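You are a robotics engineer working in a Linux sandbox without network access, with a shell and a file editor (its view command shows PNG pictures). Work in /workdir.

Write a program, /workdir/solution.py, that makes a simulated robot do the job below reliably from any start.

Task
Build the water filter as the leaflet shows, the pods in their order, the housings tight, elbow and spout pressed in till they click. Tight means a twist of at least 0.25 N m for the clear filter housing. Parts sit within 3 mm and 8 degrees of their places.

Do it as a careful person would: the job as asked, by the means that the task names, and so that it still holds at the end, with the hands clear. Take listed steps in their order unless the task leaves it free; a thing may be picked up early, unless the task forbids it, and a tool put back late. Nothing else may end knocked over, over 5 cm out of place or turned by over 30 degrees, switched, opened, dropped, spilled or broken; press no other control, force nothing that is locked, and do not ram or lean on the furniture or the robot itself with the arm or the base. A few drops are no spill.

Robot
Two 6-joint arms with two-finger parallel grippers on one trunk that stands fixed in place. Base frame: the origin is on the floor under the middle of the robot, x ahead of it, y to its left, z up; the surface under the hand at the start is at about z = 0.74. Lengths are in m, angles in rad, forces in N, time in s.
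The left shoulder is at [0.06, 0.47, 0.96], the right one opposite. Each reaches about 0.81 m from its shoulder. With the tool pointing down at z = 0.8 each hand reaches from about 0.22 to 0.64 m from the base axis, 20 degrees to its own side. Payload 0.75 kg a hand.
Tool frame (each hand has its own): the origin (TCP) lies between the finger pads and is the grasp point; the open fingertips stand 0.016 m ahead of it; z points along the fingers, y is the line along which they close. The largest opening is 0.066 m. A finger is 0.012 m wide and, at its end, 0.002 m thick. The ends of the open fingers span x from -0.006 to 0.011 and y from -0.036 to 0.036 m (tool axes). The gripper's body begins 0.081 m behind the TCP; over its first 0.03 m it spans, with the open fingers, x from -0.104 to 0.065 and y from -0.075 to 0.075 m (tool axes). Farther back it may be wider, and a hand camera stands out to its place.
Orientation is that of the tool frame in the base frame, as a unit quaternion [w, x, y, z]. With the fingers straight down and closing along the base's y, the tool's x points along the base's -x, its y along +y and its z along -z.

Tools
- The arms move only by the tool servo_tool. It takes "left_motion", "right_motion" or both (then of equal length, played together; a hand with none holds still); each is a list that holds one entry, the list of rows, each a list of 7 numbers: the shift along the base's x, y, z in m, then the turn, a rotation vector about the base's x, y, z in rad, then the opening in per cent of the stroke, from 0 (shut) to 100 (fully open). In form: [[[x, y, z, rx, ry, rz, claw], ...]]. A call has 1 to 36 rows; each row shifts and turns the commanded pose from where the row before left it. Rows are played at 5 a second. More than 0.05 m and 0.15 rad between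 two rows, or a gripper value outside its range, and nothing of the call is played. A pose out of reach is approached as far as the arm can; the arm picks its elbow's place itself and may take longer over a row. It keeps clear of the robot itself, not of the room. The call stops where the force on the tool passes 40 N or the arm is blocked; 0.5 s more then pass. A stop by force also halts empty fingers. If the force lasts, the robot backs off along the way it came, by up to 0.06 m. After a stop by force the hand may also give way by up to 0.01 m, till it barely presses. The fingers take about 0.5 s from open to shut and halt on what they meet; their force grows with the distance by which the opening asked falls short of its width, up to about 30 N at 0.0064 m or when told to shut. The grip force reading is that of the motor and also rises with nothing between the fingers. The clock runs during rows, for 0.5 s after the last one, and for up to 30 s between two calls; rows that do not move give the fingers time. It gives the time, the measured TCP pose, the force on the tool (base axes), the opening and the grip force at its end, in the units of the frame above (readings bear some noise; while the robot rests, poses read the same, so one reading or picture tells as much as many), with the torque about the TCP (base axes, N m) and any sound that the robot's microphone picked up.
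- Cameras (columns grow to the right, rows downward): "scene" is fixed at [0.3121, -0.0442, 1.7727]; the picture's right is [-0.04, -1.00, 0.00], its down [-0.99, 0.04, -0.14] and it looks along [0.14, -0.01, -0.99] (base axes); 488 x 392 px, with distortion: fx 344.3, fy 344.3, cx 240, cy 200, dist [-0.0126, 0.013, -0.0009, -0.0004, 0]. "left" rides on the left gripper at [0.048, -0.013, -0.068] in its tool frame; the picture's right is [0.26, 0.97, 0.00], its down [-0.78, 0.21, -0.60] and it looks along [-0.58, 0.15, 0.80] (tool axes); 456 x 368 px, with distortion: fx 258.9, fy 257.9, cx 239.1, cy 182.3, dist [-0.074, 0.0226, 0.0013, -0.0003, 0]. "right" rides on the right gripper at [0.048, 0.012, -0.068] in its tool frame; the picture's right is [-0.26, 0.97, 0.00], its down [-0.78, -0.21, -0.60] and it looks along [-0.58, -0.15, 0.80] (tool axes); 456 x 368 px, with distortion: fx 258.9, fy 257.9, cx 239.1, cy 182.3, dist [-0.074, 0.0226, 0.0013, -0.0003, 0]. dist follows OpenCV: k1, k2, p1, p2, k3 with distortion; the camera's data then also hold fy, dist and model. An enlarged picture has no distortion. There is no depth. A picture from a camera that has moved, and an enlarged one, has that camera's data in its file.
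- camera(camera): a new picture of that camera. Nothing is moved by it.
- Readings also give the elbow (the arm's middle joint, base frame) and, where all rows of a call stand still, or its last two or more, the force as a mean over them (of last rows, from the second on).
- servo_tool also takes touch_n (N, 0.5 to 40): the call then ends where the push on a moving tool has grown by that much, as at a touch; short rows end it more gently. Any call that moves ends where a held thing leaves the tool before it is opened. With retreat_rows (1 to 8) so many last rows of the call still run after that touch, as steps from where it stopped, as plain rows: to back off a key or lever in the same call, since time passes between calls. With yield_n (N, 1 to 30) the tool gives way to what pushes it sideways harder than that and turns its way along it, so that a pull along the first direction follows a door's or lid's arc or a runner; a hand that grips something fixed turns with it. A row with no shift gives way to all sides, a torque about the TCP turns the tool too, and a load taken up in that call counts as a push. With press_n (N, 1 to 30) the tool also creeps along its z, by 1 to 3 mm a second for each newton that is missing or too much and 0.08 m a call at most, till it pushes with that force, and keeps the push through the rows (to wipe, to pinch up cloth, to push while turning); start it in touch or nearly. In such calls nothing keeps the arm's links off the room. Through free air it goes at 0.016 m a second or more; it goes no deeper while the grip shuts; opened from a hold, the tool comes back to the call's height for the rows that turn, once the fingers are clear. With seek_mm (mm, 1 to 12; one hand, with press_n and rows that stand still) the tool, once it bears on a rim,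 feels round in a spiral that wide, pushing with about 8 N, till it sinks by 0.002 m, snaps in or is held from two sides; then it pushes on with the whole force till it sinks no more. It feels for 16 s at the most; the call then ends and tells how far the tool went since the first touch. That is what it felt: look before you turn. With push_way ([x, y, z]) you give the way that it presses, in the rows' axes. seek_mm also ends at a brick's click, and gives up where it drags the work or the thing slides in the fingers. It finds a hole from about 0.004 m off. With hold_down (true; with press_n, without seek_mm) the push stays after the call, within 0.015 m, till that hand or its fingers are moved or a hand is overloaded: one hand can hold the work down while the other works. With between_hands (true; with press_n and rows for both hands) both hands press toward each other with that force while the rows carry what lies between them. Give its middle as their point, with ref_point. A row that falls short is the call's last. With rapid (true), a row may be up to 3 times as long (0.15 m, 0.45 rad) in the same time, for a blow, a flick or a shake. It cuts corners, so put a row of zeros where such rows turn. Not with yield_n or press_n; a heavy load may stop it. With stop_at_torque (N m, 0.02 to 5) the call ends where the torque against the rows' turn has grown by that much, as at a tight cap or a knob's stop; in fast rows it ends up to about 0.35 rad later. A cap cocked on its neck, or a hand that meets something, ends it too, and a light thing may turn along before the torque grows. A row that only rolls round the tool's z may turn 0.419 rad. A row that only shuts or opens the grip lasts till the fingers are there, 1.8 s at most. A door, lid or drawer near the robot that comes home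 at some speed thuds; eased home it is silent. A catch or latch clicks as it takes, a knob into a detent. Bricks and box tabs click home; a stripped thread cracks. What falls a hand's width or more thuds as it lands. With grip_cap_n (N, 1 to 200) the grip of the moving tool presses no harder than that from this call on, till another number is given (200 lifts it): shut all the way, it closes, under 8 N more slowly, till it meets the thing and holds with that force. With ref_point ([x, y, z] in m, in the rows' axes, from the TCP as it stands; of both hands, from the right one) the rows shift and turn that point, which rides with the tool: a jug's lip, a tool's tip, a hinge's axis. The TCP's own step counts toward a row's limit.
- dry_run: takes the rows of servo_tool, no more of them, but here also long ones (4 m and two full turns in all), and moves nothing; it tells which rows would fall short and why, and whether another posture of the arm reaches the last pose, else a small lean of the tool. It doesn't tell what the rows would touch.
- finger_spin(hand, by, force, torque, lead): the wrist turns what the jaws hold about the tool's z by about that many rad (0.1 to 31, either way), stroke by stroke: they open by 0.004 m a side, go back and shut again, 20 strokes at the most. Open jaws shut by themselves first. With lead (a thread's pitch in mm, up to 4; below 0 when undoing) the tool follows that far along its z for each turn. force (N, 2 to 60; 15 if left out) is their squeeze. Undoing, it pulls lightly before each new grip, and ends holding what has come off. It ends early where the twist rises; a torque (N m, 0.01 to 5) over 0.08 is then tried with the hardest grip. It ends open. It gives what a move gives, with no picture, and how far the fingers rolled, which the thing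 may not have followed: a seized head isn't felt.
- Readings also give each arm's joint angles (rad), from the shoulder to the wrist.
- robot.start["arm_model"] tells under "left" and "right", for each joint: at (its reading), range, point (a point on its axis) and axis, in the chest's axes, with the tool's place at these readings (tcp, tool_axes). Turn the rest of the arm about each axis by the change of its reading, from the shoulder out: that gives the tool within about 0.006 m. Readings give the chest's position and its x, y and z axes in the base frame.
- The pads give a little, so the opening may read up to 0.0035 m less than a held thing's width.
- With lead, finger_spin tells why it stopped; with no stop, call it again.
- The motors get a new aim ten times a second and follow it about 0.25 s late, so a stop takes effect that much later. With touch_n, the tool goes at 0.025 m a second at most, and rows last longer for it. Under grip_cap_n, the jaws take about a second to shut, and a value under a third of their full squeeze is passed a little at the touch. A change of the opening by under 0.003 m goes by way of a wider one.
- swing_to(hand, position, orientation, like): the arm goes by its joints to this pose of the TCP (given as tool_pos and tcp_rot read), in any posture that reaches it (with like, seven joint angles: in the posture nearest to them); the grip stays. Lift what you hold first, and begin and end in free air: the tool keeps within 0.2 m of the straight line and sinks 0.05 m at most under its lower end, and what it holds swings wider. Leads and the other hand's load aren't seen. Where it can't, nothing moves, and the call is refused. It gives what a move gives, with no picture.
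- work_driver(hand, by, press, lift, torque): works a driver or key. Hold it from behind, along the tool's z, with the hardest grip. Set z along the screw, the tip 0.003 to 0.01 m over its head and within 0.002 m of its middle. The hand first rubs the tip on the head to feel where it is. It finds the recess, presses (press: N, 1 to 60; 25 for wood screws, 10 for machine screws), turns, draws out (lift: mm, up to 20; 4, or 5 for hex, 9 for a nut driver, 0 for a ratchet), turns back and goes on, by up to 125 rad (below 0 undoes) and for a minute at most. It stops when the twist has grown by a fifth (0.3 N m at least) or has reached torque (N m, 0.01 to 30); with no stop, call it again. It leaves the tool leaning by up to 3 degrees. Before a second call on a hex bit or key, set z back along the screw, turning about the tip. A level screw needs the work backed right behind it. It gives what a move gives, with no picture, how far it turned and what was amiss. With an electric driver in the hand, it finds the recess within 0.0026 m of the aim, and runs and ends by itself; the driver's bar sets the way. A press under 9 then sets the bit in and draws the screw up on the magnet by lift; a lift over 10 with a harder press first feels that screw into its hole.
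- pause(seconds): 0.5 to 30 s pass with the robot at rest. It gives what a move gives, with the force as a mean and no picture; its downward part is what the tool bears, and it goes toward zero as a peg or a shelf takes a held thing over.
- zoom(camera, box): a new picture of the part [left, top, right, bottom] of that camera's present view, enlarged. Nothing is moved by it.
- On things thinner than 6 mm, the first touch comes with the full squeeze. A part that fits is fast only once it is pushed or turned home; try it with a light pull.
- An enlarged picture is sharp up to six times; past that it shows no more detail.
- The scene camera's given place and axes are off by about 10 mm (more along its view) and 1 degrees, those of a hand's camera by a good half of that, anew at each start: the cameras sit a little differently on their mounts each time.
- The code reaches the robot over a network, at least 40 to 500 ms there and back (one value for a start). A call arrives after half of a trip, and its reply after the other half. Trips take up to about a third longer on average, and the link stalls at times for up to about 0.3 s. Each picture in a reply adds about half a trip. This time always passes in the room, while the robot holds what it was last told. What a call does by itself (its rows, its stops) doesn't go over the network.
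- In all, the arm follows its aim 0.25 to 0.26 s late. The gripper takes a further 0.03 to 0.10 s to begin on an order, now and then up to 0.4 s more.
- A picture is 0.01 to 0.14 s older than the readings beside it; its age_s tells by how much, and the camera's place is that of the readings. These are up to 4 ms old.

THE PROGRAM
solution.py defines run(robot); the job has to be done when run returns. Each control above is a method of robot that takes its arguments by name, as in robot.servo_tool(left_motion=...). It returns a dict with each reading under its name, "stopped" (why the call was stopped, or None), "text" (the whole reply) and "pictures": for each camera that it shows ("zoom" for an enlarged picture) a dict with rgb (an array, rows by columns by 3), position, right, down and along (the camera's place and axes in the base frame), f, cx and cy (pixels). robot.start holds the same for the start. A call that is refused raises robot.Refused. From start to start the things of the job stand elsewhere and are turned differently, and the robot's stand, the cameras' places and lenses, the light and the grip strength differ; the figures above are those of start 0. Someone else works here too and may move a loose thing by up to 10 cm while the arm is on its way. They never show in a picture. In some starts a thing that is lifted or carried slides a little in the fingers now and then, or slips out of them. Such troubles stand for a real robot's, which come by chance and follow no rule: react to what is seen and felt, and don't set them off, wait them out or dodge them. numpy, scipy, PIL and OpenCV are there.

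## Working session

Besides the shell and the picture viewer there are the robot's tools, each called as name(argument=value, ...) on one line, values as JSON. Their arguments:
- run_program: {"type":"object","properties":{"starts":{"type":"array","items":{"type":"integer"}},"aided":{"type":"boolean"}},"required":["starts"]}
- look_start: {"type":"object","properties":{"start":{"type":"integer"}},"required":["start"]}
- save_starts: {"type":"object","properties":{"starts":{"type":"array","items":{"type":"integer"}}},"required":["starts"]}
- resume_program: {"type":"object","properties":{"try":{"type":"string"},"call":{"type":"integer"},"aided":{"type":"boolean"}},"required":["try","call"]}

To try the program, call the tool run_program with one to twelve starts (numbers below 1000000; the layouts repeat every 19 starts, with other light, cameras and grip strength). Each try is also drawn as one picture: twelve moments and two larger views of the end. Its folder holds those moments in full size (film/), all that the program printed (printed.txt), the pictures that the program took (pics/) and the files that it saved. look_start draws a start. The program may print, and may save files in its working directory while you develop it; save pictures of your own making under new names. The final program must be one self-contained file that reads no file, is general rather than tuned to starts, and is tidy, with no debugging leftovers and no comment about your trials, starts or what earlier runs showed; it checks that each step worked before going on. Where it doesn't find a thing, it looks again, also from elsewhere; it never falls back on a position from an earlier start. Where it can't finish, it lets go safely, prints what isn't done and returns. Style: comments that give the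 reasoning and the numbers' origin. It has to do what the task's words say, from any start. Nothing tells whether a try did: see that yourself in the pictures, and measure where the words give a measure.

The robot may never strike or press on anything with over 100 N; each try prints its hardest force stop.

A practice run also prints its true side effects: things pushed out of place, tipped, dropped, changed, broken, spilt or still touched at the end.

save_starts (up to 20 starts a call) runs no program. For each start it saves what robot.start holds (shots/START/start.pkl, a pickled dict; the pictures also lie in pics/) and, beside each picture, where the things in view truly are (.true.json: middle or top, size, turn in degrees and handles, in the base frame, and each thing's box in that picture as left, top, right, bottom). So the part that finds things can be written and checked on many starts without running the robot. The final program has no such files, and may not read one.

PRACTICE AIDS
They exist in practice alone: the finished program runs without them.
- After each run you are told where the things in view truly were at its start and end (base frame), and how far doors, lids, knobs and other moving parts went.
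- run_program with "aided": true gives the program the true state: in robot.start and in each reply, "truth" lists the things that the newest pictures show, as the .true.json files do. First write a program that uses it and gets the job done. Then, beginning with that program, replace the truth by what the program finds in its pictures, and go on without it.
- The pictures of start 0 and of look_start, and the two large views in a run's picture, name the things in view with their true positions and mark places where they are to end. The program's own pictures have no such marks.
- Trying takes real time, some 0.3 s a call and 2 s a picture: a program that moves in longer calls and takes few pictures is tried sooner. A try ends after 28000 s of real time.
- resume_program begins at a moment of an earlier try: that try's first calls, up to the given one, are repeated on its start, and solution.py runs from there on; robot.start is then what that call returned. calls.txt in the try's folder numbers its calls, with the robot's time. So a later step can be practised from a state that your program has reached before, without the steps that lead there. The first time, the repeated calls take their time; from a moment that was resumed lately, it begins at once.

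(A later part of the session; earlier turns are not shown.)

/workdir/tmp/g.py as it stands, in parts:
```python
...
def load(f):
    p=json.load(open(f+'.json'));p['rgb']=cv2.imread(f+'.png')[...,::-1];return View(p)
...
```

```bash
cd /workdir && cat tmp/ba.py tmp/em.py tmp/geo.py tmp/col.py tmp/mont.py; cat solution.py
```

```text
import sys;sys.path.insert(0,'src');sys.path.insert(0,'tmp')
from xarm import *
from vis import *
from mont import mont
from scipy.optimize import least_squares
def circle(c,r,n):
    a=np.arange(n)*2*np.pi/n;d=np.c_[np.cos(a),np.sin(a),0*a]
    return np.array(c)+r*d,np.cross(Z,d),d
def line(a,b,out,n):
    a,b=np.array(a),np.array(b);t=(np.arange(n)[:,None]+.5)/n
    return a+(b-a)*t,np.tile(unit(b-a),(n,1)),np.tile(out,(n,1))
G0=np.array([.55,-.03,.777,.045,.175,.153,.014,.789,.09,.0065,.0225,.0195,.028,.024])
def model(g,things):
    x,y,z,w,l,po,pr,bz,sp,hr,br,podr,ro,ri=g
    L=[];S=[]
    def add(c,s):L.append(c);S.extend([s]*len(c[0]))
    for s in(1,-1):
        add(line([x+s*w,y-l,z],[x+s*w,y+l,z],s*X,40),0);add(line([x-w,y+s*l,z],[x+w,y+s*l,z],s*Y,14),0)
        add(circle([x,y+s*po,z],pr,20),1)
    for k in(-1,0,1):add(circle([x,y+k*sp,bz],hr,12),1)
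    for t in things:
        if 'ring' in t['name']:add(circle(t['centre'],ro,20),2);add(circle(t['centre'],ri,20),3)
    return [np.concatenate([c[i] for c in L]) for i in range(3)]+[np.array(S)]
def maps(v):
    f=cv2.GaussianBlur(v.rgb.astype(np.float32),(0,0),.8)
    b=f[...,2];r=2*(f[...,0]-1.7*f[...,1]+.6*f[...,2])
    dark=cv2.dilate((cv2.GaussianBlur(f.max(2),(0,0),1.5)<55).astype(np.uint8),np.ones((1,1)))
    dark=cv2.dilate(cv2.morphologyEx(dark,cv2.MORPH_OPEN,np.ones((13,13))),np.ones((13,13)))
    return np.dstack([b,-b,r,-r]),dark.astype(np.float32)
def normals(v,P,Tn,O):
    u=v.project(P);t=unit(v.project(P+1e-4*Tn)-u);n=np.c_[t[:,1],-t[:,0]]
    return u,n*np.sign(np.sum(n*(v.project(P+1e-4*O)-u),1))[:,None]
def edges(v,M,R):
    P,Tn,O,S=M;u,n=normals(v,P,Tn,O);s=np.arange(-R-2,R+2.1,.5)
    pr=sample(v.F,u[:,None]+s[None,:,None]*n[:,None])[np.arange(len(P)),:,S]
    g=(pr[:,:-2]-pr[:,2:]);s=s[1:-1]
    pk=(g[:,1:-1]>=g[:,:-2])&(g[:,1:-1]>=g[:,2:])
    k=np.argmax(np.minimum(g[:,1:-1],12)*pk*np.exp(-.5*(s[1:-1]/R)**2),1)+1;i=np.arange(len(P))
    a,b,c=g[i,k-1],g[i,k],g[i,k+1];d=s[k]+.5*np.clip(.5*(a-c)/np.minimum(a-2*b+c,-1e-6),-1,1)
    tg=u+d[:,None]*n
    ok=(b>4)&v.inside(tg,4)&(sample(v.dark,tg)<.1)&(np.abs(d)<R+.5)
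    return tg,n,ok
def locate(v,M):
    v.F,v.dark=maps(v);P,Tn,O,S=M
    B=cv2.GaussianBlur(v.F,(0,0),1.5);gx=cv2.Sobel(B,-1,1,0)/8;gy=cv2.Sobel(B,-1,0,1)/8
    m=np.hypot(gx,gy)+4;gx/=m;gy/=m;gx*=1-v.dark[...,None];gy*=1-v.dark[...,None]
    for a in(gx,gy):a[0]=a[-1]=0;a[:,0]=a[:,-1]=0
    u,n=normals(v,P,Tn,O);Pc=apply(inv(v.T),P)[::2]
    a=np.arange(-.12,.121,.01);rv=np.array(np.meshgrid(a,a,a[::3])).reshape(3,-1).T
    U=v.pixels(np.einsum('kij,nj->kni',Rotation.from_rotvec(rv).as_matrix(),Pc));i=np.arange(len(Pc))
    sc=-(sample(gx,U)[:,i,S[::2]]*n[::2,0]+sample(gy,U)[:,i,S[::2]]*n[::2,1]).sum(1)
    v.T=v.T@pose(rot(-rv[sc.argmax()]))
    for R in(8,6,4,3,2,2):
        tg,n,ok=edges(v,M,R);Pc=apply(inv(v.T),P)[ok]
        if ok.sum()<30:return None
        s=least_squares(lambda x:np.r_[np.sum((v.pixels(Pc@rot(x[:3]).T+x[3:])-tg[ok])*n[ok],1),x/.05],np.zeros(6),loss='cauchy',f_scale=R/5)
        v.T=v.T@inv(pose(rot(s.x[:3]),s.x[3:]))
    v.obs=(tg,n,ok);v.good=(np.abs(s.fun[:-6])<.7).sum();v.med=np.median(np.abs(s.fun[:-6]));return v
if __name__=='__main__':
  VS=[];g=G0.copy();ims=[]
  for st in(0,11,16):
    o=pickle.load(open(f'runs/004_start{st}/out.pkl','rb'));th=o['start']['truth'];th=th['things'] if isinstance(th,dict) else th
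    M=model(g,th)
    for h,qc,q,pic,r in o['pics']:
        v=locate(View(pic),M)
        if v and v.good>80:
            v.meta=(st,h,qc,q);VS.append(v)
  print(len(VS),np.median([v.med for v in VS]))
  for it in range(4):
    H=np.eye(len(g))/.003**2;b=np.zeros(len(g));M=model(g,th);Ms=[model(g+1e-5*e,th)[0] for e in np.eye(len(g))];keep=[]
    for v in VS:
        tg,n,ok=v.obs=edges(v,M,2)
        f=lambda P,T:np.sum((v.pixels(apply(inv(T),P[ok]))-tg[ok])*n[ok],1)
        r=f(M[0],v.T);w=1/(1+(r/.4)**2)/.3**2
        A=np.array([(f(M[0],v.T@pose(rot(e[:3]),e[3:]))-r)/1e-5 for e in np.eye(6)*1e-5]).T
        B=np.array([(f(P,v.T)-r)/1e-5 for P in Ms]).T
        v.info=A.T*w@A
        K=np.linalg.solve(v.info,A.T*w);Bp=B-A@K@B;rp=r-A@K@r
        H+=Bp.T*w@Bp;b+=Bp.T*w@rp;keep.append((K,r,B));v.med=np.median(np.abs(r))
    d=-np.linalg.solve(H,b);g+=d
    for v,(K,r,B) in zip(VS,keep):
        e=-K@(r+B@d);v.T=v.T@pose(rot(e[:3]),e[3:])
    print(np.round(g*1000,2),np.median([v.med for v in VS]))
  pickle.dump([(v.meta,v.told,v.T,v.info,v.good,v.med) for v in VS],open('tmp/cal.pkl','wb'))
  for v in VS[:24]:
    print(v.meta[:2],v.meta[3].round(2),(v.T[:3,3]-v.told[:3,3]).round(4)*1e3,np.degrees(rotvec(v.T[:3,:3]@v.told[:3,:3].T)).round(2),v.good,round(v.med,2))
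import sys;sys.path.insert(0,'src')
from xarm import *
from scipy.optimize import least_squares
D=pickle.load(open('tmp/cal.pkl','rb'))
def grav(h,q):
    P,A,T=chain(h,q)
    ms=[(0.8,(P[1]+P[2])/2,2),(0.8,(P[2]+P[3])/2,3),(0.8,apply(T,[-.008,0,-.125]),6)]
    t=np.zeros(6)
    for m,c,n in ms:t[:n]+=np.sum(np.cross(c-P,[0,0,-9.81*m])*A,1)[:n]
    return t
for st in(0,11,16):
  for h in('left','right'):
    d=[e for e in D if e[0][:2]==(st,h)]
    Cn=inv(fk(h,d[0][0][3]))@d[0][1]
    pre=[]
    for (_,_,qc,q),told,T,info,good,med in d:
        C=np.linalg.inv(info)+np.diag([.001]*3+[.0003]*3)**2
        pre.append((q,qc,inv(fk(h,q))@told,inv(T),np.linalg.cholesky(np.linalg.inv(C)).T,grav(h,q)))
    for name,sig in(('mount',[1e-6]*6+[.02]*6+[1e-7]*6+[1e-6]*3),('+offs',[.05]*6+[.012]*3+[.006]*3+[1e-7]*6+[1e-6]*3),('+grav',[.05]*6+[.012]*3+[.006]*3+[.01]*6+[1e-6]*3),('+base',[.05]*6+[.012]*3+[.006]*3+[.01]*6+[.005]*3)):
        sig=np.array(sig)
        def errs(x):
            E=[]
            for q,qc,C,Ti,L,g in pre:
                e=Ti@pose(None,x[18:21])@fk(h,q+x[:6]+x[12:18]*g)@C@pose(rot(x[6:9]),x[9:12]);E.append(np.r_[rotvec(e[:3,:3]),e[:3,3]])
            return np.array(E)
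        s=least_squares(lambda y:np.r_[np.concatenate([p[4]@e for p,e in zip(pre,errs(y*sig))]),y],np.zeros(21),loss='soft_l1',f_scale=2)
        x=s.x*sig;E=errs(x)
        print(st,h,name,'cost %.0f'%s.cost,(np.median(np.abs(E),0)*1480).round(2))
        if name in('+grav','+base'):print('    offs',(x[:6]*1e3).round(1),'mount',(x[6:12]*1e3).round(1),'flex',(x[13:18]*1e3).round(1),(x[18:]*1e3).round(1))
from ba import *
import os
g=np.array([548.07,-30.1,781.7,45.39,175.5,152.23,14.73,794.57,90.15,5.1,22.5,19.5,28.2,23.18])/1e3
o=pickle.load(open('runs/007_start0/out.pkl','rb'));th=o['start']['truth'];th=th['things'] if isinstance(th,dict) else th
if not os.path.exists('tmp/c7.pkl'):
  M=model(g,th);CAL={}
  for h in('left','right'):
    pre=[]
    for hh,qc,q,pic,r in o['pics']:
        if hh!=h:continue
        v=locate(View(pic),M)
        if not v or v.good<80:continue
        tg,n,ok=v.obs;f=lambda T:np.sum((v.pixels(apply(inv(T),M[0][ok]))-tg[ok])*n[ok],1);r=f(v.T);w=1/(1+(r/.4)**2)/.3**2
        A=np.array([(f(v.T@pose(rot(e[:3]),e[3:]))-r)/1e-5 for e in np.eye(6)*1e-5]).T
        C=np.linalg.inv(A.T*w@A)+np.diag([.001]*3+[.0003]*3)**2
        pre.append((q,inv(fk(h,q))@v.told,inv(v.T),np.linalg.cholesky(np.linalg.inv(C)).T))
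    sig=np.array([.012,.006,.006,.04,.04,.04]+[.005]*3+[.005]*3+[.006]*3)
    def res(y):
        x=y*sig;E=[y]
        for q,C,Ti,L in pre:
            e=Ti@pose(None,x[12:])@fk(h,q+x[:6])@C@pose(rot(x[6:9]),x[9:12]);E.append(L@np.r_[rotvec(e[:3,:3]),e[:3,3]])
        return np.concatenate(E)
    s=least_squares(res,np.zeros(15),loss='soft_l1',f_scale=2);CAL[h]=s.x*sig;print(h,len(pre),s.cost,(CAL[h]*1e3).round(1),(np.sqrt(np.diag(np.linalg.inv(s.jac.T@s.jac)))*sig*1e3).round(1),np.mean([p[1] for p in pre],0)[:3].ravel())
  pickle.dump(CAL,open('tmp/c7.pkl','wb'))
CAL=pickle.load(open('tmp/c7.pkl','rb'))
def tool(h,q):x=CAL[h];return pose(None,x[12:])@fk(h,q+x[:6])
def view(i,z=True):
    h,q,full,zo,st=o['geo'][i];v=View(zo if z else full);x=CAL[h]
    v.T=tool(h,q)@inv(fk(h,q))@v.told@pose(rot(x[6:9]),x[9:12]);v.st=st;return v
def rect(v,org,ax,ay,xr,yr,s,step=10,gain=1):
    xs=np.arange(xr[0],xr[1],1/s);ys=np.arange(yr[1],yr[0],-1/s)
    P=np.array(org)+xs[None,:,None]*1e-3*np.array(ax)+ys[:,None,None]*1e-3*np.array(ay)
    im=np.clip(sample(v.rgb,v.project(P))[...,::-1]*float(gain),0,255).astype(np.uint8).copy();ov=im.copy()
    for x in range(-(-xr[0]//step)*step,xr[1],step):
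        u=int((x-xr[0])*s);cv2.line(ov,(u,0),(u,9999),(0,255,255),1)
    for y in range(-(-yr[0]//step)*step,yr[1],step):
        u=int((yr[1]-y)*s);cv2.line(ov,(0,u),(9999,u),(0,255,255),1)
    im=cv2.addWeighted(im,.75,ov,.25,0)
    for x in range(-(-xr[0]//step)*step,xr[1],step):
        if step*s>35 or x%(2*step)==0:cv2.putText(im,str(x),(int((x-xr[0])*s)-10,10),0,.38,(255,255,0))
    for y in range(-(-yr[0]//step)*step,yr[1],step):cv2.putText(im,str(y),(0,int((yr[1]-y)*s)+4),0,.38,(255,255,0))
    return im
def tri(obs):
    A=np.zeros((3,3));b=np.zeros(3)
    for i,u in obs:
        v=view(i);d=v.rays((np.array(u)-[i%5*365,i//5*298])/.8);N=np.eye(3)-np.outer(d,d);A+=N;b+=N@v.T[:3,3]
    return np.linalg.solve(A,b)
def face(v,p):d=np.array(p)-v.T[:3,3];return unit(np.cross(d,Z))
if __name__=='__main__':
  el=tri([(4,(612,249)),(5,(150,550)),(6,(549,408))]);print('elbow top',el)
  sp=tri([(7,(946,400)),(9,(1685,483))]);print('spout collar top',sp)
  print('boss',tri([(11,(518,802)),(13,(1284,752))]),'port',tri([(12,(884,793)),(14,(1648,737))]))
  ims=[]
  for i,ax in((19,0),(20,1)):
    v=view(i);T=tool('right',v.st['right'][0]);ims.append(rect(v,T[:3,3],T[:3,ax],T[:3,2],(-115,85) if ax==0 else (-100,100),(-200,30),3,gain=1.8))
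  ims.append(rect(view(7),[sp[0],sp[1],0],X,Z,(-60,140),(740,970),3,gain=1.3))
  ims.append(rect(view(5),[el[0],el[1],0],X,Z,(-35,25),(760,825),10,5,gain=1.3))
  v=view(11);ims.append(rect(v,[.548,-.12,0],face(v,[.548,-.12,.79]),Z,(-30,30),(755,820),10,5,gain=1.3))
  v=view(16);ims.append(rect(v,[.408,.05,0],face(v,[.408,.05,.79]),Z,(-30,30),(730,795),10,5,gain=1.5))
  mont(ims,'tmp/a.png',3)
from ba import *
import json
from collections import defaultdict
C=defaultdict(list);L=[]
for s in range(19):
    d=pickle.load(open(f'shots/{s}/start.pkl','rb'))
    v=View(d['pictures']['scene']);th=json.load(open(f'shots/{s}/pics/000_scene.true.json'))['things']
    tb=[t for c in('scene','left','right') for t in json.load(open(f'shots/{s}/pics/000_{c}.true.json'))['things'] if 'ring' in t['name']]
    sh=np.array([tb[0]['centre'][0]-.34,max(t['centre'][1] for t in tb)-.17,0])
    f=v.rgb.astype(np.float32)
    P=np.array([[.548+a,-.03+b,.782] for a in(-.025,.025) for b in np.arange(-.13,.14,.02)])+sh
    w=sample(f,v.project(P));w=np.median(w[w.sum(1)>=np.median(w.sum(1))],0)
    f=f/w*.8;hsv=cv2.cvtColor(f,cv2.COLOR_RGB2HSV);print(s,w,end=';')
    for t in th:
        l,tp,r,b=t['box'];p=hsv[tp:b+1,l:r+1].reshape(-1,3);n=t['name'].split()[0]
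        if n in('steel','clear') or len(p)<100:continue
        k={'white':p[:,2]-p[:,1],'black':-p[:,2]}.get(n,p[:,1]*p[:,2]**.3*((np.abs(p[:,0]-30)>15)|(n=='orange')))
        p=p[k>=np.percentile(k,92 if n=='red' else 70)].copy();p[:,0]=(p[:,0]+30)%360-30;C[n].append(np.median(p,0))
    for n,P in(('board',[[.47,y,.752] for y in np.arange(-.2,.25,.02)]),('table',[[.64,y,.74] for y in np.arange(-.2,.25,.02)]),('rack',[[x,-.335,.776] for x in np.arange(.45,.5,.005)])):
        C[n].append(np.median(sample(hsv,v.project(np.array(P)+sh)),0))
    xs=np.arange(1.25,.2,-.003);ys=np.arange(.5,-.6,-.003)
    L.append(np.clip(sample(f,v.project(np.stack(np.broadcast_arrays(xs[:,None],ys[None],.74),-1)+sh))[...,::-1]*255,0,255).astype(np.uint8))
print()
for n in C:print(n,np.percentile(C[n],[8,50,92],axis=0).T.round(2).tolist())
mont(L,'tmp/a.png',5)
import sys,cv2,numpy as np
def mont(files,out,cols=3,scale=1):
    ims=[cv2.imread(f) if isinstance(f,str) else f for f in files]
    ims=[cv2.resize(i,None,fx=scale,fy=scale,interpolation=cv2.INTER_CUBIC if scale>1 else cv2.INTER_AREA) for i in ims]
    h=max(i.shape[0] for i in ims);w=max(i.shape[1] for i in ims)
    rows=(len(ims)+cols-1)//cols
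    M=np.zeros((h*rows,w*cols,3),np.uint8)
    for k,i in enumerate(ims):
        M[k//cols*h:k//cols*h+i.shape[0],k%cols*w:k%cols*w+i.shape[1]]=i
    cv2.imwrite(out,M)
if __name__=='__main__':
    mont(sys.argv[4:],sys.argv[1],int(sys.argv[2]),float(sys.argv[3]))
import sys;sys.path.insert(0,'/workdir/src')
from xarm import *
from vis import View
from scipy.optimize import least_squares
def look(h,cam,tgt):
    sg=1 if h=='left' else -1
    c=np.array([.047,-.012*sg,-.067]);d=unit(np.array([-.40,.152*sg,.9]));w=unit(np.array(tgt)-cam)
    s=least_squares(lambda x:leaning(*x)@d-w,[np.arctan2(w[1],w[0]),.5])
    R=leaning(*s.x);return pose(R,np.array(cam)-R@c)
SH=[('right',[.25,-.335,.90],[.41,-.335,.79],.07),('right',[.41,-.50,.90],[.41,-.335,.79],.07),('right',[.40,-.36,1.0],[.41,-.335,.79],.07),
('right',[.53,-.56,.93],[.55,-.335,.84],.2),('right',[.33,-.40,.95],[.55,-.335,.84],.2),('right',[.33,-.40,.95],[.53,-.335,.79],.07),('right',[.33,-.40,.95],[.53,-.265,.81],.2),
('right',[.38,-.12,.87],[.55,-.12,.79],.08),('right',[.38,-.12,.87],[.55,-.183,.78],.08),('right',[.46,-.2,1.0],[.55,-.12,.79],.07),('right',[.46,-.2,1.0],[.55,-.183,.78],.06),('right',[.27,-.04,.86],[.415,-.039,.762],.07),('right',[.27,-.04,.86],[.408,.05,.76],.07),('right',[.40,-.12,1.0],[.454,-.207,.82],.07),('right',[.40,-.12,1.0],[.411,-.136,.77],.06),
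('left',[.35,.30,.92],[.52,.235,.805],.18),('left',[.35,.30,.92],[.52,.235,.76],.09),('left',[.45,.08,.94],[.665,.08,.77],.12),('left',[.34,.32,.88],[.34,.17,.76],.1)]
def run(robot):
    sys.stdout=open('log.txt','w')
    A={h:Arm(robot,h) for h in('left','right')}
    out={'start':robot.start,'pics':[],'geo':[]}
    park=lambda h:A[h].swing(ik(h,A[h].at([0.3,0.55*(1 if h=='left' else -1),1.05],0)))
    for h in A:park(h)
    rng=np.random.default_rng(1)
    def shot(h,tgt,size):
        a=A[h];full=robot.camera(camera=h)['pictures'][h];v=View(full);u=v.project(tgt);w=size/2*v.f[0]/np.linalg.norm(v.T[:3,3]-tgt)+8
        z=robot.zoom(camera=h,box=[max(0,int(u[0]-w)),max(0,int(u[1]-w*.8)),min(456,int(u[0]+w)),min(368,int(u[1]+w*.8))])['pictures']['zoom']
        out['geo'].append((h,a.q.copy(),full,z,{k:(A[k].q.copy(),A[k].r[k+'_grip_width']) for k in A}))
    for h,sg in(('left',1),('right',-1)):
        a=A[h]
        for i in range(16):
            for k in range(5000):
                tgt=np.array([0.55,-0.03+0.05*sg,0.78])+rng.normal(size=3)*[.02,.04,0]
                p=np.array([rng.uniform(.33,.68),sg*rng.uniform(-.05,.3),rng.uniform(.95,1.02)])
                T=a.at(p,rng.uniform(-10,45),rng.uniform(-70,70),rng.uniform(-60,60))
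                q=ik(h,T,np.zeros(6))
                if q is None or q[2]<0.45 or q[1]>1.15 or q[4]<0.2:continue
                c=apply(T,[.047,-.012*sg,-.067]);al=T[:3,:3]@[-.577,.152*sg,.803]
                if unit(tgt-c)@al>np.cos(.3) and (unit(tgt-c)-al)@T[:3,0]>0.1:break
            a.swing(q);a.play([q])
            out['pics'].append((h,a.qc.copy(),a.q.copy(),robot.camera(camera=h)['pictures'][h],a.r))
        last=None
        for hh,cam,tgt,size in SH:
            if hh!=h:continue
            if cam!=last:
                T=look(h,cam,tgt);U=fk(h,a.qc);U[2,3]=max(U[2,3],1.0);a.swing(ik(h,U))
                U=T.copy();U[2,3]=1.0;a.swing(ik(h,U));a.swing(ik(h,T));a.play([a.qc]);a.show()
            last=cam;shot(h,tgt,size)
        U=fk(h,a.qc);U[2,3]=max(U[2,3],1.0);a.swing(ik(h,U))
        park(h);out['log'+h]=a.log
    l,r=A['left'],A['right']
    l.swing(ik('left',look('left',[.38,.25,1.02],[.38,-.08,1.02])));l.play([l.qc])
    for hd,cl in((0,100),(90,100),(90,30),(-90,100),(45,100)):
        r.swing(ik('right',pose(leaning(np.radians(hd),0),[.38,-.08,.96])));r.grip(cl);shot('left',[.38,-.08,1.03],.26)
    for cl in(75,50,25,0):
        l.grip(cl);r.grip(cl);shot('left',[.38,-.08,.97],.08);shot('right',[.38,-.08,.95],.06)
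    pickle.dump(out,open('out.pkl','wb'))
if __name__=='__main__':
    for h,c,t,s in SH:T=look(h,c,t);print(T[:3,3],ik(h,T))
    print(ik('left',look('left',[.38,.25,1.02],[.38,-.08,1.02])))
```

```bash
cd /workdir && rm -f tmp/a.png tmp/s*_*.png && sed -i "s/    for t in th:$/    for t in [t for t in th if 'box' in t]:/" tmp/col.py && python tmp/col.py; python - <<'E'
import json
for s in range(19):
    th={}
    for c in('scene','left','right'):
        for t in json.load(open(f'shots/{s}/pics/000_{c}.true.json'))['things']: th[t['name']]=t
    if s==0:
        for n,t in th.items():print(n,t)
E
```

```text
0 [168.0908 175.8604 178.3594];1 [198.1582 195.4106 191.6631];2 [197.0542 187.3369 181.9346];3 [169.6699 168.8359 161.9907];4 [170.7812 182.5625 188.6646];5 [220.6592 216.3027 212.3232];6 [198.3711 190.3486 184.7422];7 [176.1709 167.793  164.1562];8 [217.5918 225.8223 234.7773];9 [148.958  142.8398 135.3057];10 [182.5879 182.2041 186.9775];11 [188.0151 178.998  166.0044];12 [235.4854 215.5908 204.0059];13 [203.2915 201.749  201.0713];14 [209.1533 199.4429 191.5864];15 [196.0181 186.9316 180.4336];16 [205.0107 200.0542 191.6167];17 [239.2812 233.0449 232.0854];18 [193.2656 190.1875 190.4346];
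red [[11.81, 12.76, 13.62], [0.48, 0.51, 0.53], [0.48, 0.51, 0.54]]
blue [[218.45, 219.51, 220.92], [0.36, 0.49, 0.56], [0.47, 0.59, 0.67]]
white [[34.68, 40.67, 51.73], [0.04, 0.06, 0.07], [0.76, 0.84, 0.91]]
black [[23.57, 32.94, 129.98], [0.03, 0.05, 0.08], [0.17, 0.19, 0.25]]
orange [[22.93, 24.05, 25.06], [0.63, 0.66, 0.68], [0.63, 0.75, 0.8]]
yellow [[47.1, 47.86, 48.82], [0.64, 0.66, 0.68], [0.65, 0.75, 0.79]]
purple [[267.05, 269.71, 271.34], [0.39, 0.41, 0.42], [0.42, 0.52, 0.57]]
board [[30.79, 31.9, 33.37], [0.18, 0.33, 0.34], [0.42, 0.5, 0.55]]
table [[31.1, 37.07, 38.73], [0.21, 0.23, 0.33], [0.55, 0.69, 0.73]]
rack [[28.8, 30.47, 32.31], [0.15, 0.37, 0.43], [0.28, 0.62, 0.67]]
green [[119.71, 122.89, 125.18], [0.35, 0.37, 0.38], [0.35, 0.45, 0.51]]
red sealing ring {'name': 'red sealing ring', 'centre': [0.34, -0.01, 0.762], 'size': [0.056, 0.056, 0.004], 'yaw': -90.0, 'tilt': 0, 'foot_top_z': [0.76, 0.764], 'box': [276, 58, 319, 101]}
steel core tube {'name': 'steel core tube', 'centre': [0.586, -0.265, 0.809], 'size': [0.01, 0.01, 0.103], 'yaw': -90.0, 'tilt': 0, 'foot_top_z': [0.758, 0.861], 'box': [175, 236, 189, 276]}
blue end cap {'name': 'blue end cap', 'centre': [0.422, 0.187, 0.76], 'size': [0.036, 0.036, 0.016], 'yaw': -47.0, 'tilt': 0, 'foot_top_z': [0.752, 0.768], 'box': [420, 89, 447, 113]}
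white cartridge {'name': 'white cartridge', 'centre': [0.454, -0.207, 0.792], 'size': [0.039, 0.039, 0.08], 'yaw': -115.0, 'tilt': 0, 'foot_top_z': [0.752, 0.832], 'box': [170, 164, 202, 213]}
black cartridge {'name': 'black cartridge', 'centre': [0.651, -0.282, 0.78], 'size': [0.039, 0.039, 0.08], 'yaw': -22.0, 'tilt': 0, 'foot_top_z': [0.74, 0.82], 'box': [177, 242, 201, 281]}
orange mineral pod {'name': 'orange mineral pod', 'centre': [0.415, -0.039, 0.762], 'size': [0.039, 0.039, 0.02], 'yaw': -53.0, 'tilt': 0, 'foot_top_z': [0.752, 0.772], 'box': [270, 118, 299, 148]}
green mineral pod {'name': 'green mineral pod', 'centre': [0.411, -0.136, 0.762], 'size': [0.039, 0.039, 0.02], 'yaw': 149.0, 'tilt': 0, 'foot_top_z': [0.752, 0.772], 'box': [210, 132, 236, 159]}
yellow mineral pod {'name': 'yellow mineral pod', 'centre': [0.401, -0.272, 0.762], 'size': [0.039, 0.039, 0.02], 'yaw': 3.0, 'tilt': 0, 'foot_top_z': [0.752, 0.772], 'box': [127, 146, 155, 171]}
purple mineral pod {'name': 'purple mineral pod', 'centre': [0.32, -0.266, 0.762], 'size': [0.039, 0.039, 0.02], 'yaw': -38.0, 'tilt': 0, 'foot_top_z': [0.752, 0.772], 'box': [102, 97, 134, 128]}
clear filter housing {'name': 'clear filter housing', 'centre': [0.709, 0.08, 0.796], 'size': [0.058, 0.058, 0.113], 'yaw': -21.0, 'tilt': 54, 'foot_top_z': [0.736, 0.856], 'box': [345, 223, 384, 286]}
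```

View /workdir/start0/pics/000_scene.png

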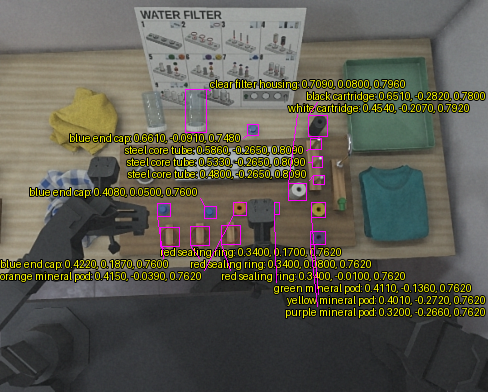

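View /workdir/tmp/a.png

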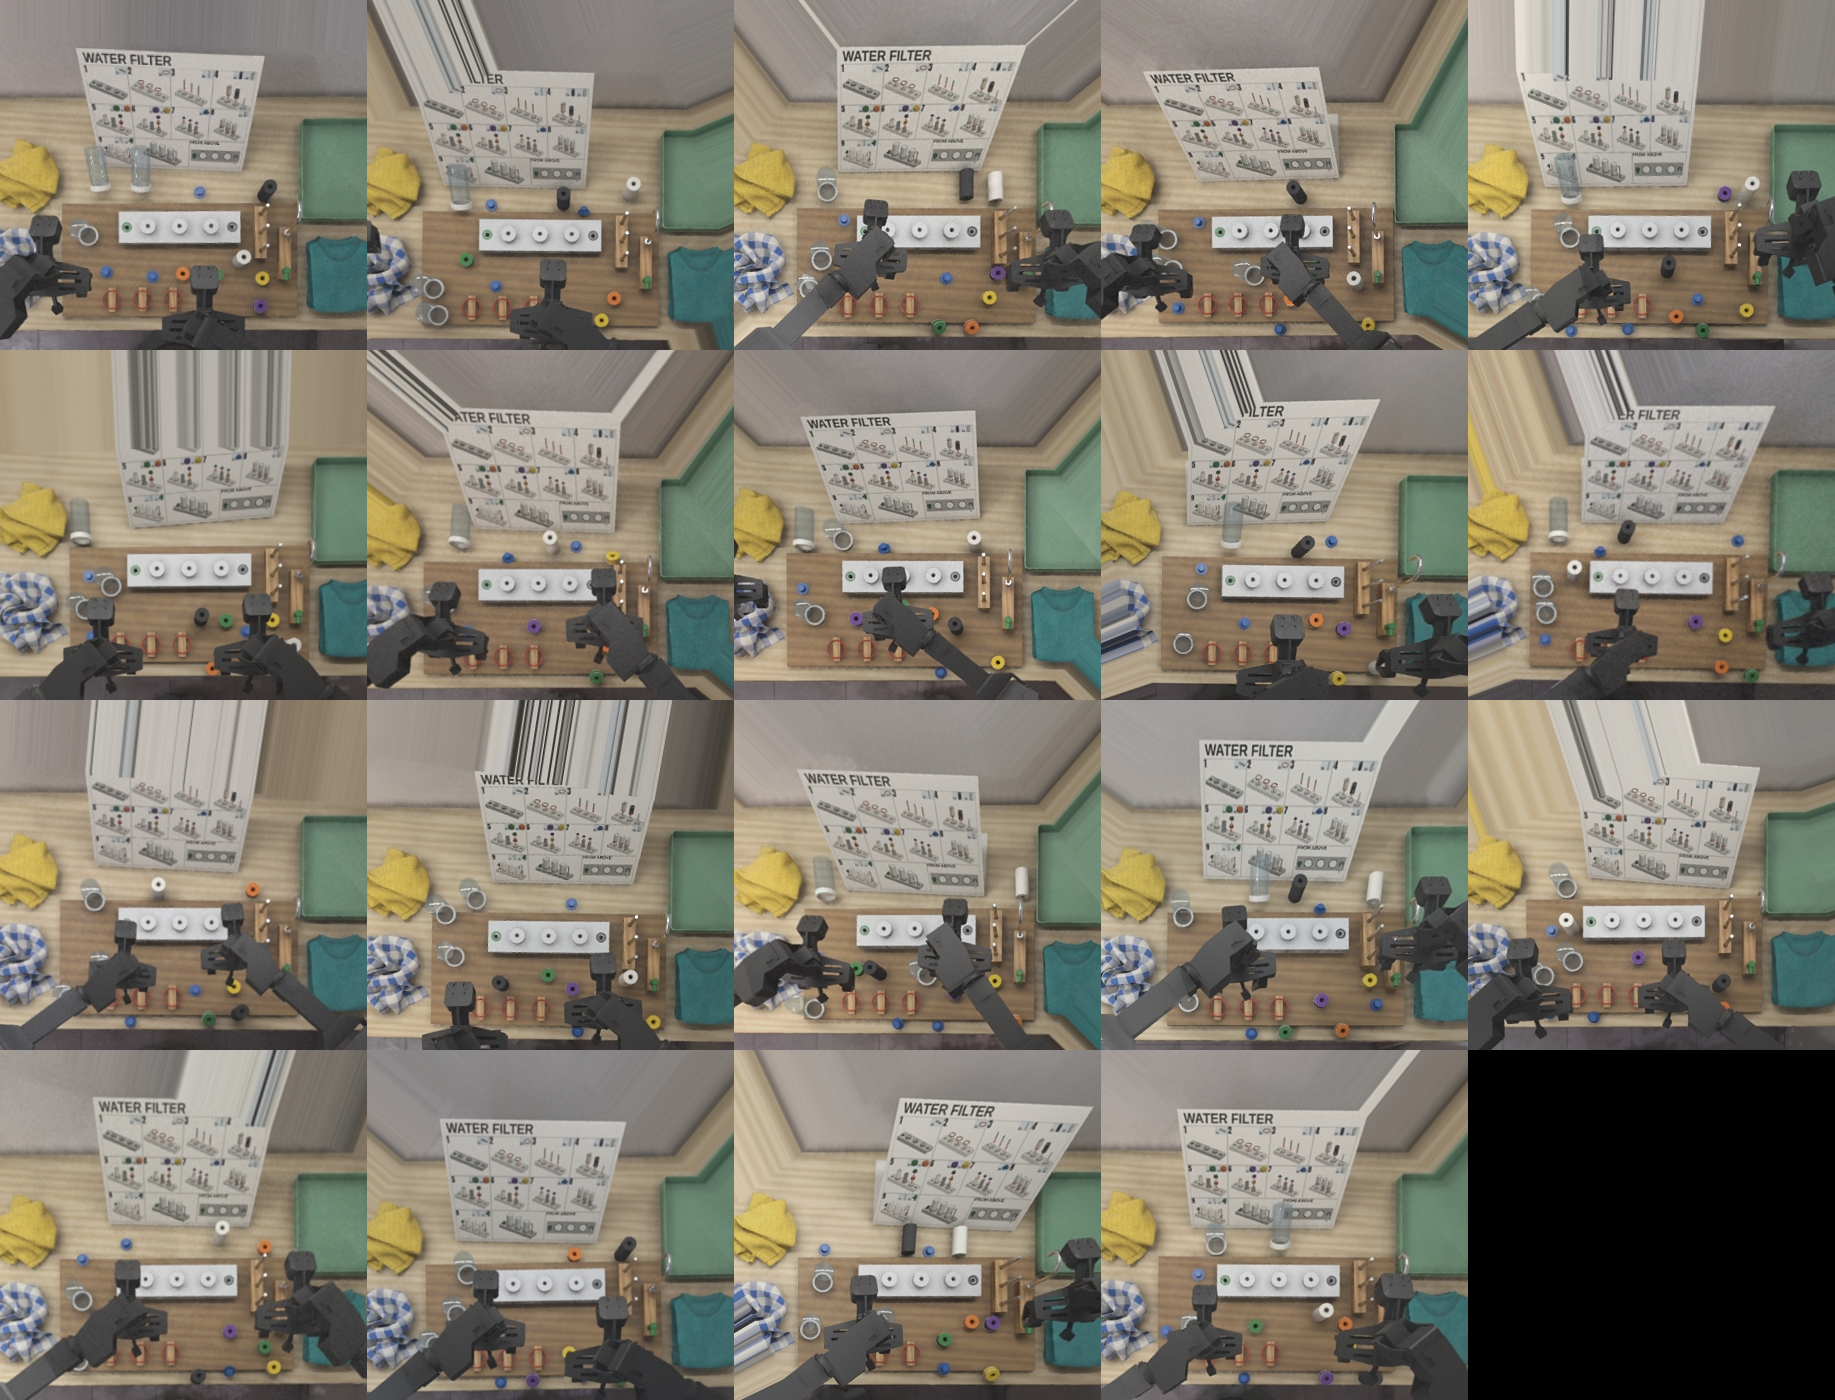

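```bash
cd /workdir
ls runs/005_start11 runs/006_start3; head -c 5000 runs/006_start3/log.txt; cat > tmp/tau.py <<'E'
import sys;sys.path.insert(0,'src')
from xarm import *
o=pickle.load(open('runs/007_start0/out.pkl','rb'))
print(o['logleft'][1][2]['text'])
print(o['logleft'][2][2]['text'])
E
python tmp/tau.py
```

```text
runs/005_start11:
calls.txt
film
film.png
log.txt
pics
printed.txt
solution.py

runs/006_start3:
calls.txt
film
film.png
log.txt
pics
printed.txt
solution.py
d1.5x8 [ -0.3 -24.7 -11.9   2.   -3.    0.5] [0.8 5.2 3.  3.1 3.3 2.2] [0.66 0.9  2.65]
d3x12 [ -1.3 -21.1 -16.4   2.   -0.4  -2.9] [1.5 1.9 3.6 3.  3.1 2.7] [0.96 0.59 0.91]
d2x24 [ -2.1 -20.2 -17.8   1.9   0.7  -3.3] [1.  2.1 2.7 1.9 4.7 2.9] [0.5  0.85 1.29]
d1.5x8r2 [ -3.  -18.9 -21.5   3.    4.4  -5. ] [1.  2.5 3.7 2.2 5.  2.8] [0.57 0.74 1.  ]
down20/3 [ -1.7 -11.7 -16.4   0.4   4.   -0.5] [3.5 7.1 4.2 1.4 2.8 3.9] [1.42 1.63 4.14]
down30/8 [ -2.5  -8.8 -16.4   0.3   4.3  -1.5] [3.4 5.1 3.4 1.3 1.9 4.2] [1.52 1.43 3.53]
side3/1 [ -3.8  -5.6 -31.5  -1.    2.4  -7.4] [0.6 2.  3.4 3.6 3.9 2.7] [0.46 0.45 0.5 ]
side3/6 [ -6.1  -4.8 -32.3  -1.3   3.3  -8.4] [0.7 1.8 3.1 2.6 4.6 2.9] [0.47 0.45 0.97]
time_s: 6.1
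left_tool_pos: [0.3794, 0.1337, 0.9501]
left_tcp_rot: [0.109, 0.279, 0.929, -0.216]
left_ft_force: [-5.1, 3.4, -0.8]
left_wrist_torque: [0.05, 0.08, -0.03]
left_grip_width: 0.0659
left_grasp_force: 0.0
left_joint angles: [0.679, 0.182, 0.0, 1.792, 0.431, 0.833, -0.145]
left_elbow: [0.148, 0.3992, 1.2442]
right_tool_pos: [0.3007, -0.549, 1.0455]
right_tcp_rot: [-0.011, 0.16, 0.987, 0.002]
right_ft_force: [4.5, -0.1, 2.3]
right_wrist_torque: [0.0, 0.09, -0.09]
right_grip_width: 0.0659
right_grasp_force: 0.0
right_joint angles: [-0.316, -0.333, 0.0, 1.963, 0.0, 1.534, 0.003]
right_elbow: [0.0199, -0.4571, 1.2631]
chest position: [-0.0001, -0.0, 0.9599]
chest axes: [[1.0, 0.0, 0.0], [0.0, 1.0, 0.0], [0.0, 0.0, 1.0]]
time_s: 6.9
left_tool_pos: [0.3801, 0.1333, 0.9503]
left_tcp_rot: [0.112, 0.279, 0.929, -0.217]
left_ft_force: [-4.6, 3.4, 0.1]
left_mean force: [-4.56, 3.77, -0.19]
left_wrist_torque: [0.05, 0.13, 0.02]
left_grip_width: 0.0659
left_grasp_force: 0.0
left_joint angles: [0.679, 0.183, 0.0, 1.792, 0.431, 0.829, -0.145]
left_elbow: [0.148, 0.3992, 1.2442]
right_tool_pos: [0.3007, -0.549, 1.0454]
right_tcp_rot: [-0.011, 0.16, 0.987, 0.002]
right_ft_force: [4.5, -0.3, 2.6]
right_mean force: [4.06, -0.45, 1.96]
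right_wrist_torque: [0.03, 0.07, -0.04]
right_grip_width: 0.0659
right_grasp_force: 0.0
right_joint angles: [-0.316, -0.333, 0.0, 1.963, 0.0, 1.534, 0.003]
right_elbow: [0.0199, -0.4571, 1.2631]
left joints allow a turn about the tool's z of: [2.793, -3.142]
chest position: [-0.0001, -0.0, 0.9599]
chest axes: [[1.0, 0.0, 0.0], [0.0, 1.0, 0.0], [0.0, 0.0, 1.0]]
```

```bash
cd /workdir && cat runs/005_start11/solution.py; wc runs/005_start11/log.txt; head -70 runs/005_start11/log.txt | tr -s ' ' | cut -c1-150
```

```text
import sys;sys.path.insert(0,'/workdir/src')
from xarm import *
def run(robot):
    sys.stdout=open('log.txt','w')
    b=Arm(robot,'left');b.go(b.at([0.35,0.55,1.05],20))
    a=Arm(robot,'right')
    T0=a.at([0.55,-0.05,0.93],35);q0=ik('right',T0)
    a.swing(q0);a.show('swing')
    for i in range(4):a.play([q0]);a.show('zero')
    for i in range(1,16):a.play([ik('right',pose(None,[0.0007*i,0,0])@T0)]);a.show('x%d'%i)
    for i in range(1,16):a.swing(ik('right',pose(None,[0.0105-0.0007*i,0,0])@T0));a.show('swx%d'%i)
    for i in range(1,12):a.play([q0+[0,0,0,0,0.003*i,0]]);a.show('q5 %d'%i)
    for i in range(1,12):a.swing(q0+[0,0,0,0,0.033-0.003*i,0]);a.show('swq5 %d'%i)
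    rng=np.random.default_rng(0)
    for i in range(12):
        q=ik('right',pose(None,rng.normal(size=3)*.005)@T0)
        amp=np.array([.012,.025,.015,.015,.015,.02])
        a.play([q+amp*(-1)**k*(1-k/10) for k in range(11)]);a.show('dither')
    a.swing(q);a.show('swing')
  57 1252 6300 runs/005_start11/log.txt
swing dq [ -1.4 -10. -17.2 3. -10.5 -4.9] dp [ -4.9 -3.6 -14.6] tau [ 0.01 -0.51 -2.41 -0.06 -1.73 -0.08]
zero dq [ -1.2 -10.6 -15.7 2.7 -8.7 -2.4] dp [ -4.4 -3.2 -14.2] tau [ 0.17 -0.71 -2.35 0.01 -1.66 -0.02]
zero dq [ -1.4 -10.5 -15.4 2.7 -8.6 -2.5] dp [ -4.4 -3.1 -14. ] tau [-0.24 -0.33 -2.12 -0.1 -1.56 -0.05]
zero dq [ -1.5 -10.6 -15.2 2.7 -8.5 -2.5] dp [ -4.4 -3. -13.9] tau [-0.08 -0.92 -2.41 -0.09 -1.62 -0.06]
zero dq [ -1.5 -11.2 -13.9 2.7 -8.9 -2.5] dp [ -4.2 -2.9 -13.8] tau [-0.47 -0.57 -2.35 -0.16 -1.68 -0.07]
x1 dq [ -2.1 -11.6 -14.8 3.7 -7. -1.2] dp [ -4.3 -2.6 -14.3] tau [-0.15 0.15 -1.97 -0.04 -1.56 -0.03]
x2 dq [ -2.9 -9.5 -18.4 4.7 -4.6 -2.2] dp [ -4.9 -2.5 -14.1] tau [ 0.05 -0.18 -2.31 0. -1.71 -0.02]
x3 dq [ -3.8 -11.9 -16.2 5.4 -3.3 -3.5] dp [ -4.7 -1.8 -14.6] tau [-0.35 -0.4 -2.37 -0.11 -1.68 -0.05]
x4 dq [ -4.5 -11. -19.3 4.8 -1.7 -3. ] dp [ -5.3 -1.6 -15.1] tau [-0.37 -0.56 -2.62 -0.06 -1.82 -0.01]
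x5 dq [ -5.3 -12.2 -14.9 5.4 -4.9 -3.4] dp [ -5.3 -1. -14.4] tau [-0.36 -0.35 -2.23 -0.06 -1.58 -0.02]
x6 dq [ -6.1 -10.3 -18.3 6.1 -3. -4.6] dp [ -5.8 -0.9 -14.4] tau [-0.17 -1.03 -2.67 0.03 -1.72 0.03]
x7 dq [ -4. -10.3 -17.5 3.2 -5. -1.5] dp [ -5.3 -1.7 -14.3] tau [-0.5 -0.86 -2.75 -0.11 -1.84 -0.03]
x8 dq [ -4.9 -11.5 -14.7 3.8 -6.1 -2.7] dp [ -5.4 -1. -14.1] tau [-0.4 -1.1 -2.86 -0.12 -1.85 -0.05]
x9 dq [ -4.9 -11.1 -15.6 4.4 -5. -2.1] dp [ -5.3 -1.1 -14.1] tau [-1.13 -1.1 -2.68 -0.23 -1.73 0. ]
x10 dq [ -5.4 -12. -13.9 4.6 -6.3 -2.4] dp [ -5.3 -0.8 -14.2] tau [-0.54 -0.84 -2.69 -0.11 -1.81 -0.02]
x11 dq [ -5.6 -11. -15.1 4.7 -5.8 -3.3] dp [ -5.6 -0.8 -13.9] tau [-0.17 -0.83 -2.81 -0.04 -1.93 -0.04]
x12 dq [ -6. -9.4 -19. 5.1 -4. -2.8] dp [ -6.1 -1. -14.3] tau [-0.32 -0.89 -2.69 -0.07 -1.83 -0.02]
x13 dq [ -6.3 -13.4 -10.7 5.5 -8. -3.8] dp [ -5.3 -0.2 -13.9] tau [-0.02 -1.06 -3.09 0.03 -2.08 -0. ]
x14 dq [ -5.4 -11.9 -13.5 4.5 -6.2 -2.8] dp [ -5.3 -0.6 -13.9] tau [-0.85 0.26 -1.05 -0.14 -0.96 0.01]
x15 dq [ -5.7 -14.3 -11.1 5.3 -5.7 -3.9] dp [ -4.9 -0.3 -14.5] tau [-0.45 -0.43 -2.53 -0.09 -1.85 -0.01]
swx1 dq [ -4.8 -16.8 -6.6 4.3 -7.5 -1.2] dp [ -4.2 -0.2 -14.5] tau [-0.08 -0.02 -0.76 -0. -0.63 -0.02]
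swx2 dq [ -3.8 -19.6 -1.4 3.5 -9. -0.1] dp [ -3.2 -0.1 -14.3] tau [-0.18 0.3 0.42 -0.05 0.19 -0.02]
swx3 dq [ -2.9 -21.7 2.1 2.9 -9.6 1.1] dp [ -2.4 -0.1 -14.3] tau [-0.72 0.49 1.2 -0.16 0.74 -0. ]
swx4 dq [ -2.1 -23.9 2.8 2.1 -9.3 2.3] dp [ -2.1 -0.4 -15.5] tau [-0.07 0.6 1.51 0.01 0.98 0.04]
swx5 dq [ -1.5 -26.6 -0.6 1.7 -7.6 3.7] dp [ -2.3 -1. -18.4] tau [0.2 1.03 2.11 0.03 1.29 0.02]
swx6 dq [ -0.5 -29. 3.2 1. -9.7 4.9] dp [ -1.7 -1.2 -18.6] tau [0.4 0.3 1.75 0.08 1.25 0. ]
swx7 dq [ 0.2 -30.8 1. 0.8 -8.4 4.5] dp [ -1.7 -1.7 -20.5] tau [0.63 0.89 2.22 0.15 1.41 0.04]
swx8 dq [ 1.3 -33.2 -0.7 0.4 -8.5 5.8] dp [ -1.6 -2.6 -22.8] tau [ 0.55 0.53 2.22 0.07 1.53 -0.01]
swx9 dq [ 2.1 -35.2 -0.6 1. -7.9 6.5] dp [ -1.3 -3. -23.9] tau [-0.44 0.14 2.19 -0.13 1.62 0.01]
swx10 dq [ 2.9 -37.3 3.1 0.3 -9.2 7.6] dp [ -0.6 -3. -23.9] tau [-0.23 0.8 2.34 -0.08 1.54 0.02]
swx11 dq [ 3.7 -39.2 -2. -0.2 -7. 6.9] dp [ -1. -3.9 -26.9] tau [ 0.21 -0.48 2. 0.02 1.66 0.01]
swx12 dq [ 3.9 -40. -2.7 0.1 -7. 6.5] dp [ -1. -4.2 -27.7] tau [0.31 0.25 2.63 0.03 1.94 0. ]
swx13 dq [ 4.7 -40.7 -0.6 -0.6 -7.4 6.6] dp [ -0.5 -4.3 -27.3] tau [0.16 0.12 2.67 0.02 2.03 0.03]
swx14 dq [ 4.7 -40.6 0. 0.6 -8.7 5.7] dp [ -0.4 -4.4 -27.1] tau [ 0.82 -0.6 2.11 0.17 1.79 0.02]
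swx15 dq [ 4.9 -42. 3.4 -0.3 -10.6 6.8] dp [ -0.1 -4.2 -26.8] tau [ 0.31 -0.23 2.33 0.05 1.84 0.02]
q5 1 dq [ 4.4 -39.2 -3.2 -0.1 -2.1 6.7] dp [ -0.3 -3.9 -26.7] tau [ 0.62 -0.51 2.26 0.15 1.87 0.03]
q5 2 dq [ 4.2 -38.4 -3.9 -0.1 0.7 6.7] dp [ -0.2 -3.6 -26.2] tau [0.03 0.04 2.48 0.04 1.91 0.07]
q5 3 dq [ 4.1 -38.4 -5.1 -0. 3.8 4.7] dp [ -0. -3.5 -26.4] tau [-0.02 -1.03 1.16 0.02 1.23 0.06]
q5 4 dq [ 2.3 -35. -13.6 7. -1.8 -2.3] dp [ -2.3 -5.2 -28.1] tau [ 0.24 -1.31 -0.16 0.06 0.31 0.01]
q5 5 dq [ 1.8 -35.1 -12.5 8.5 0.5 -3.5] dp [ -1.9 -4.7 -27.5] tau [ 0.24 -0.66 1.2 0.04 1.08 0.01]
q5 6 dq [ 1.9 -34.1 -13.6 8.6 -2.8 -3.6] dp [ -2.4 -5.3 -27.6] tau [ 0.45 -1.45 -0.24 0.17 0.33 0.08]
q5 7 dq [ 1.7 -34.3 -12.4 8.9 -0.4 -5.2] dp [ -1.9 -4.7 -26.9] tau [ 0.04 -1.29 0.49 0.03 0.75 0.04]
q5 8 dq [ 1.5 -34.1 -12. 8.6 4.8 -5.2] dp [ -1.3 -4. -26.1] tau [ 0.21 -0.05 2.06 0.12 1.57 0.06]
q5 9 dq [ 1.4 -33.9 -12. -0.2 -3.5 -2.6] dp [ -3.2 -3.9 -26.8] tau [ 0.01 -1.26 -0.38 -0.01 0.16 -0.04]
q5 10 dq [ 1.3 -33.7 -11.4 -0.3 0.2 2.1] dp [ -2.7 -3.3 -26. ] tau [ 0.18 -1.02 0.8 -0. 0.97 -0.07]
q5 11 dq [ 1.3 -33.3 -11.6 -0.5 0. 1.9] dp [ -2.8 -3.4 -25.8] tau [ 0.34 -0.74 0.42 0.12 0.62 0.02]
swq5 1 dq [ 1.4 -32.5 -12.2 -0.2 -5.6 1.9] dp [ -3.5 -4.2 -26.2] tau [ 0.25 -1.55 -1.25 0.09 -0.44 0.02]
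swq5 2 dq [ 1.3 -32.1 -12. -0.1 -8.4 1.9] dp [ -3.8 -4.4 -26.1] tau [-0.34 -1.26 -0.89 -0.02 -0.22 0.04]
swq5 3 dq [ 1.1 -31.5 -12.2 -0.3 -4.3 1.6] dp [ -3.4 -3.8 -25.5] tau [-0.29 -0.53 0.13 -0.06 0.22 -0. ]
swq5 4 dq [ 1.2 -31.2 -12. -0.3 -7.3 1.7] dp [ -3.7 -4.1 -25.5] tau [ 0.23 -1.19 -0.42 0.06 0.01 0.01]
swq5 5 dq [ 1.3 -31.3 -10.7 -0.3 -3. 1.8] dp [ -2.8 -3.5 -24.7] tau [-0.02 -1.04 -0.03 0.04 0.27 0.02]
swq5 6 dq [ 1.3 -31. -10.8 -0.2 -4.2 1.8] dp [ -3. -3.6 -24.6] tau [-0.3 -0.46 0.39 -0.02 0.4 0.05]
swq5 7 dq [ 1.2 -30.9 -10.6 -0.2 -7.1 1.8] dp [ -3.4 -3.8 -24.9] tau [-0.51 -1.4 -1.15 -0.15 -0.4 -0.02]
swq5 8 dq [ 1.1 -30.8 -10.2 -0.3 -11.6 1.8] dp [ -3.9 -4.2 -25.1] tau [ 0.33 -1.51 -1.33 0.05 -0.51 -0.01]
swq5 9 dq [ 1.1 -31. -8.8 -0.5 -5.2 1.7] dp [ -2.8 -3.3 -24. ] tau [ 0.11 -1.11 -0.43 0.03 -0.04 0. ]
swq5 10 dq [ 1.1 -30.8 -8.7 -0.5 -8.3 1.7] dp [ -3.1 -3.6 -24.2] tau [ 0.07 -1.4 -0.39 0.02 0.1 -0. ]
swq5 11 dq [ 1.1 -30.7 -8.5 -0.5 -11.2 1.7] dp [ -3.5 -3.8 -24.4] tau [-0.04 -1.42 -1.13 -0.01 -0.39 0.01]
```

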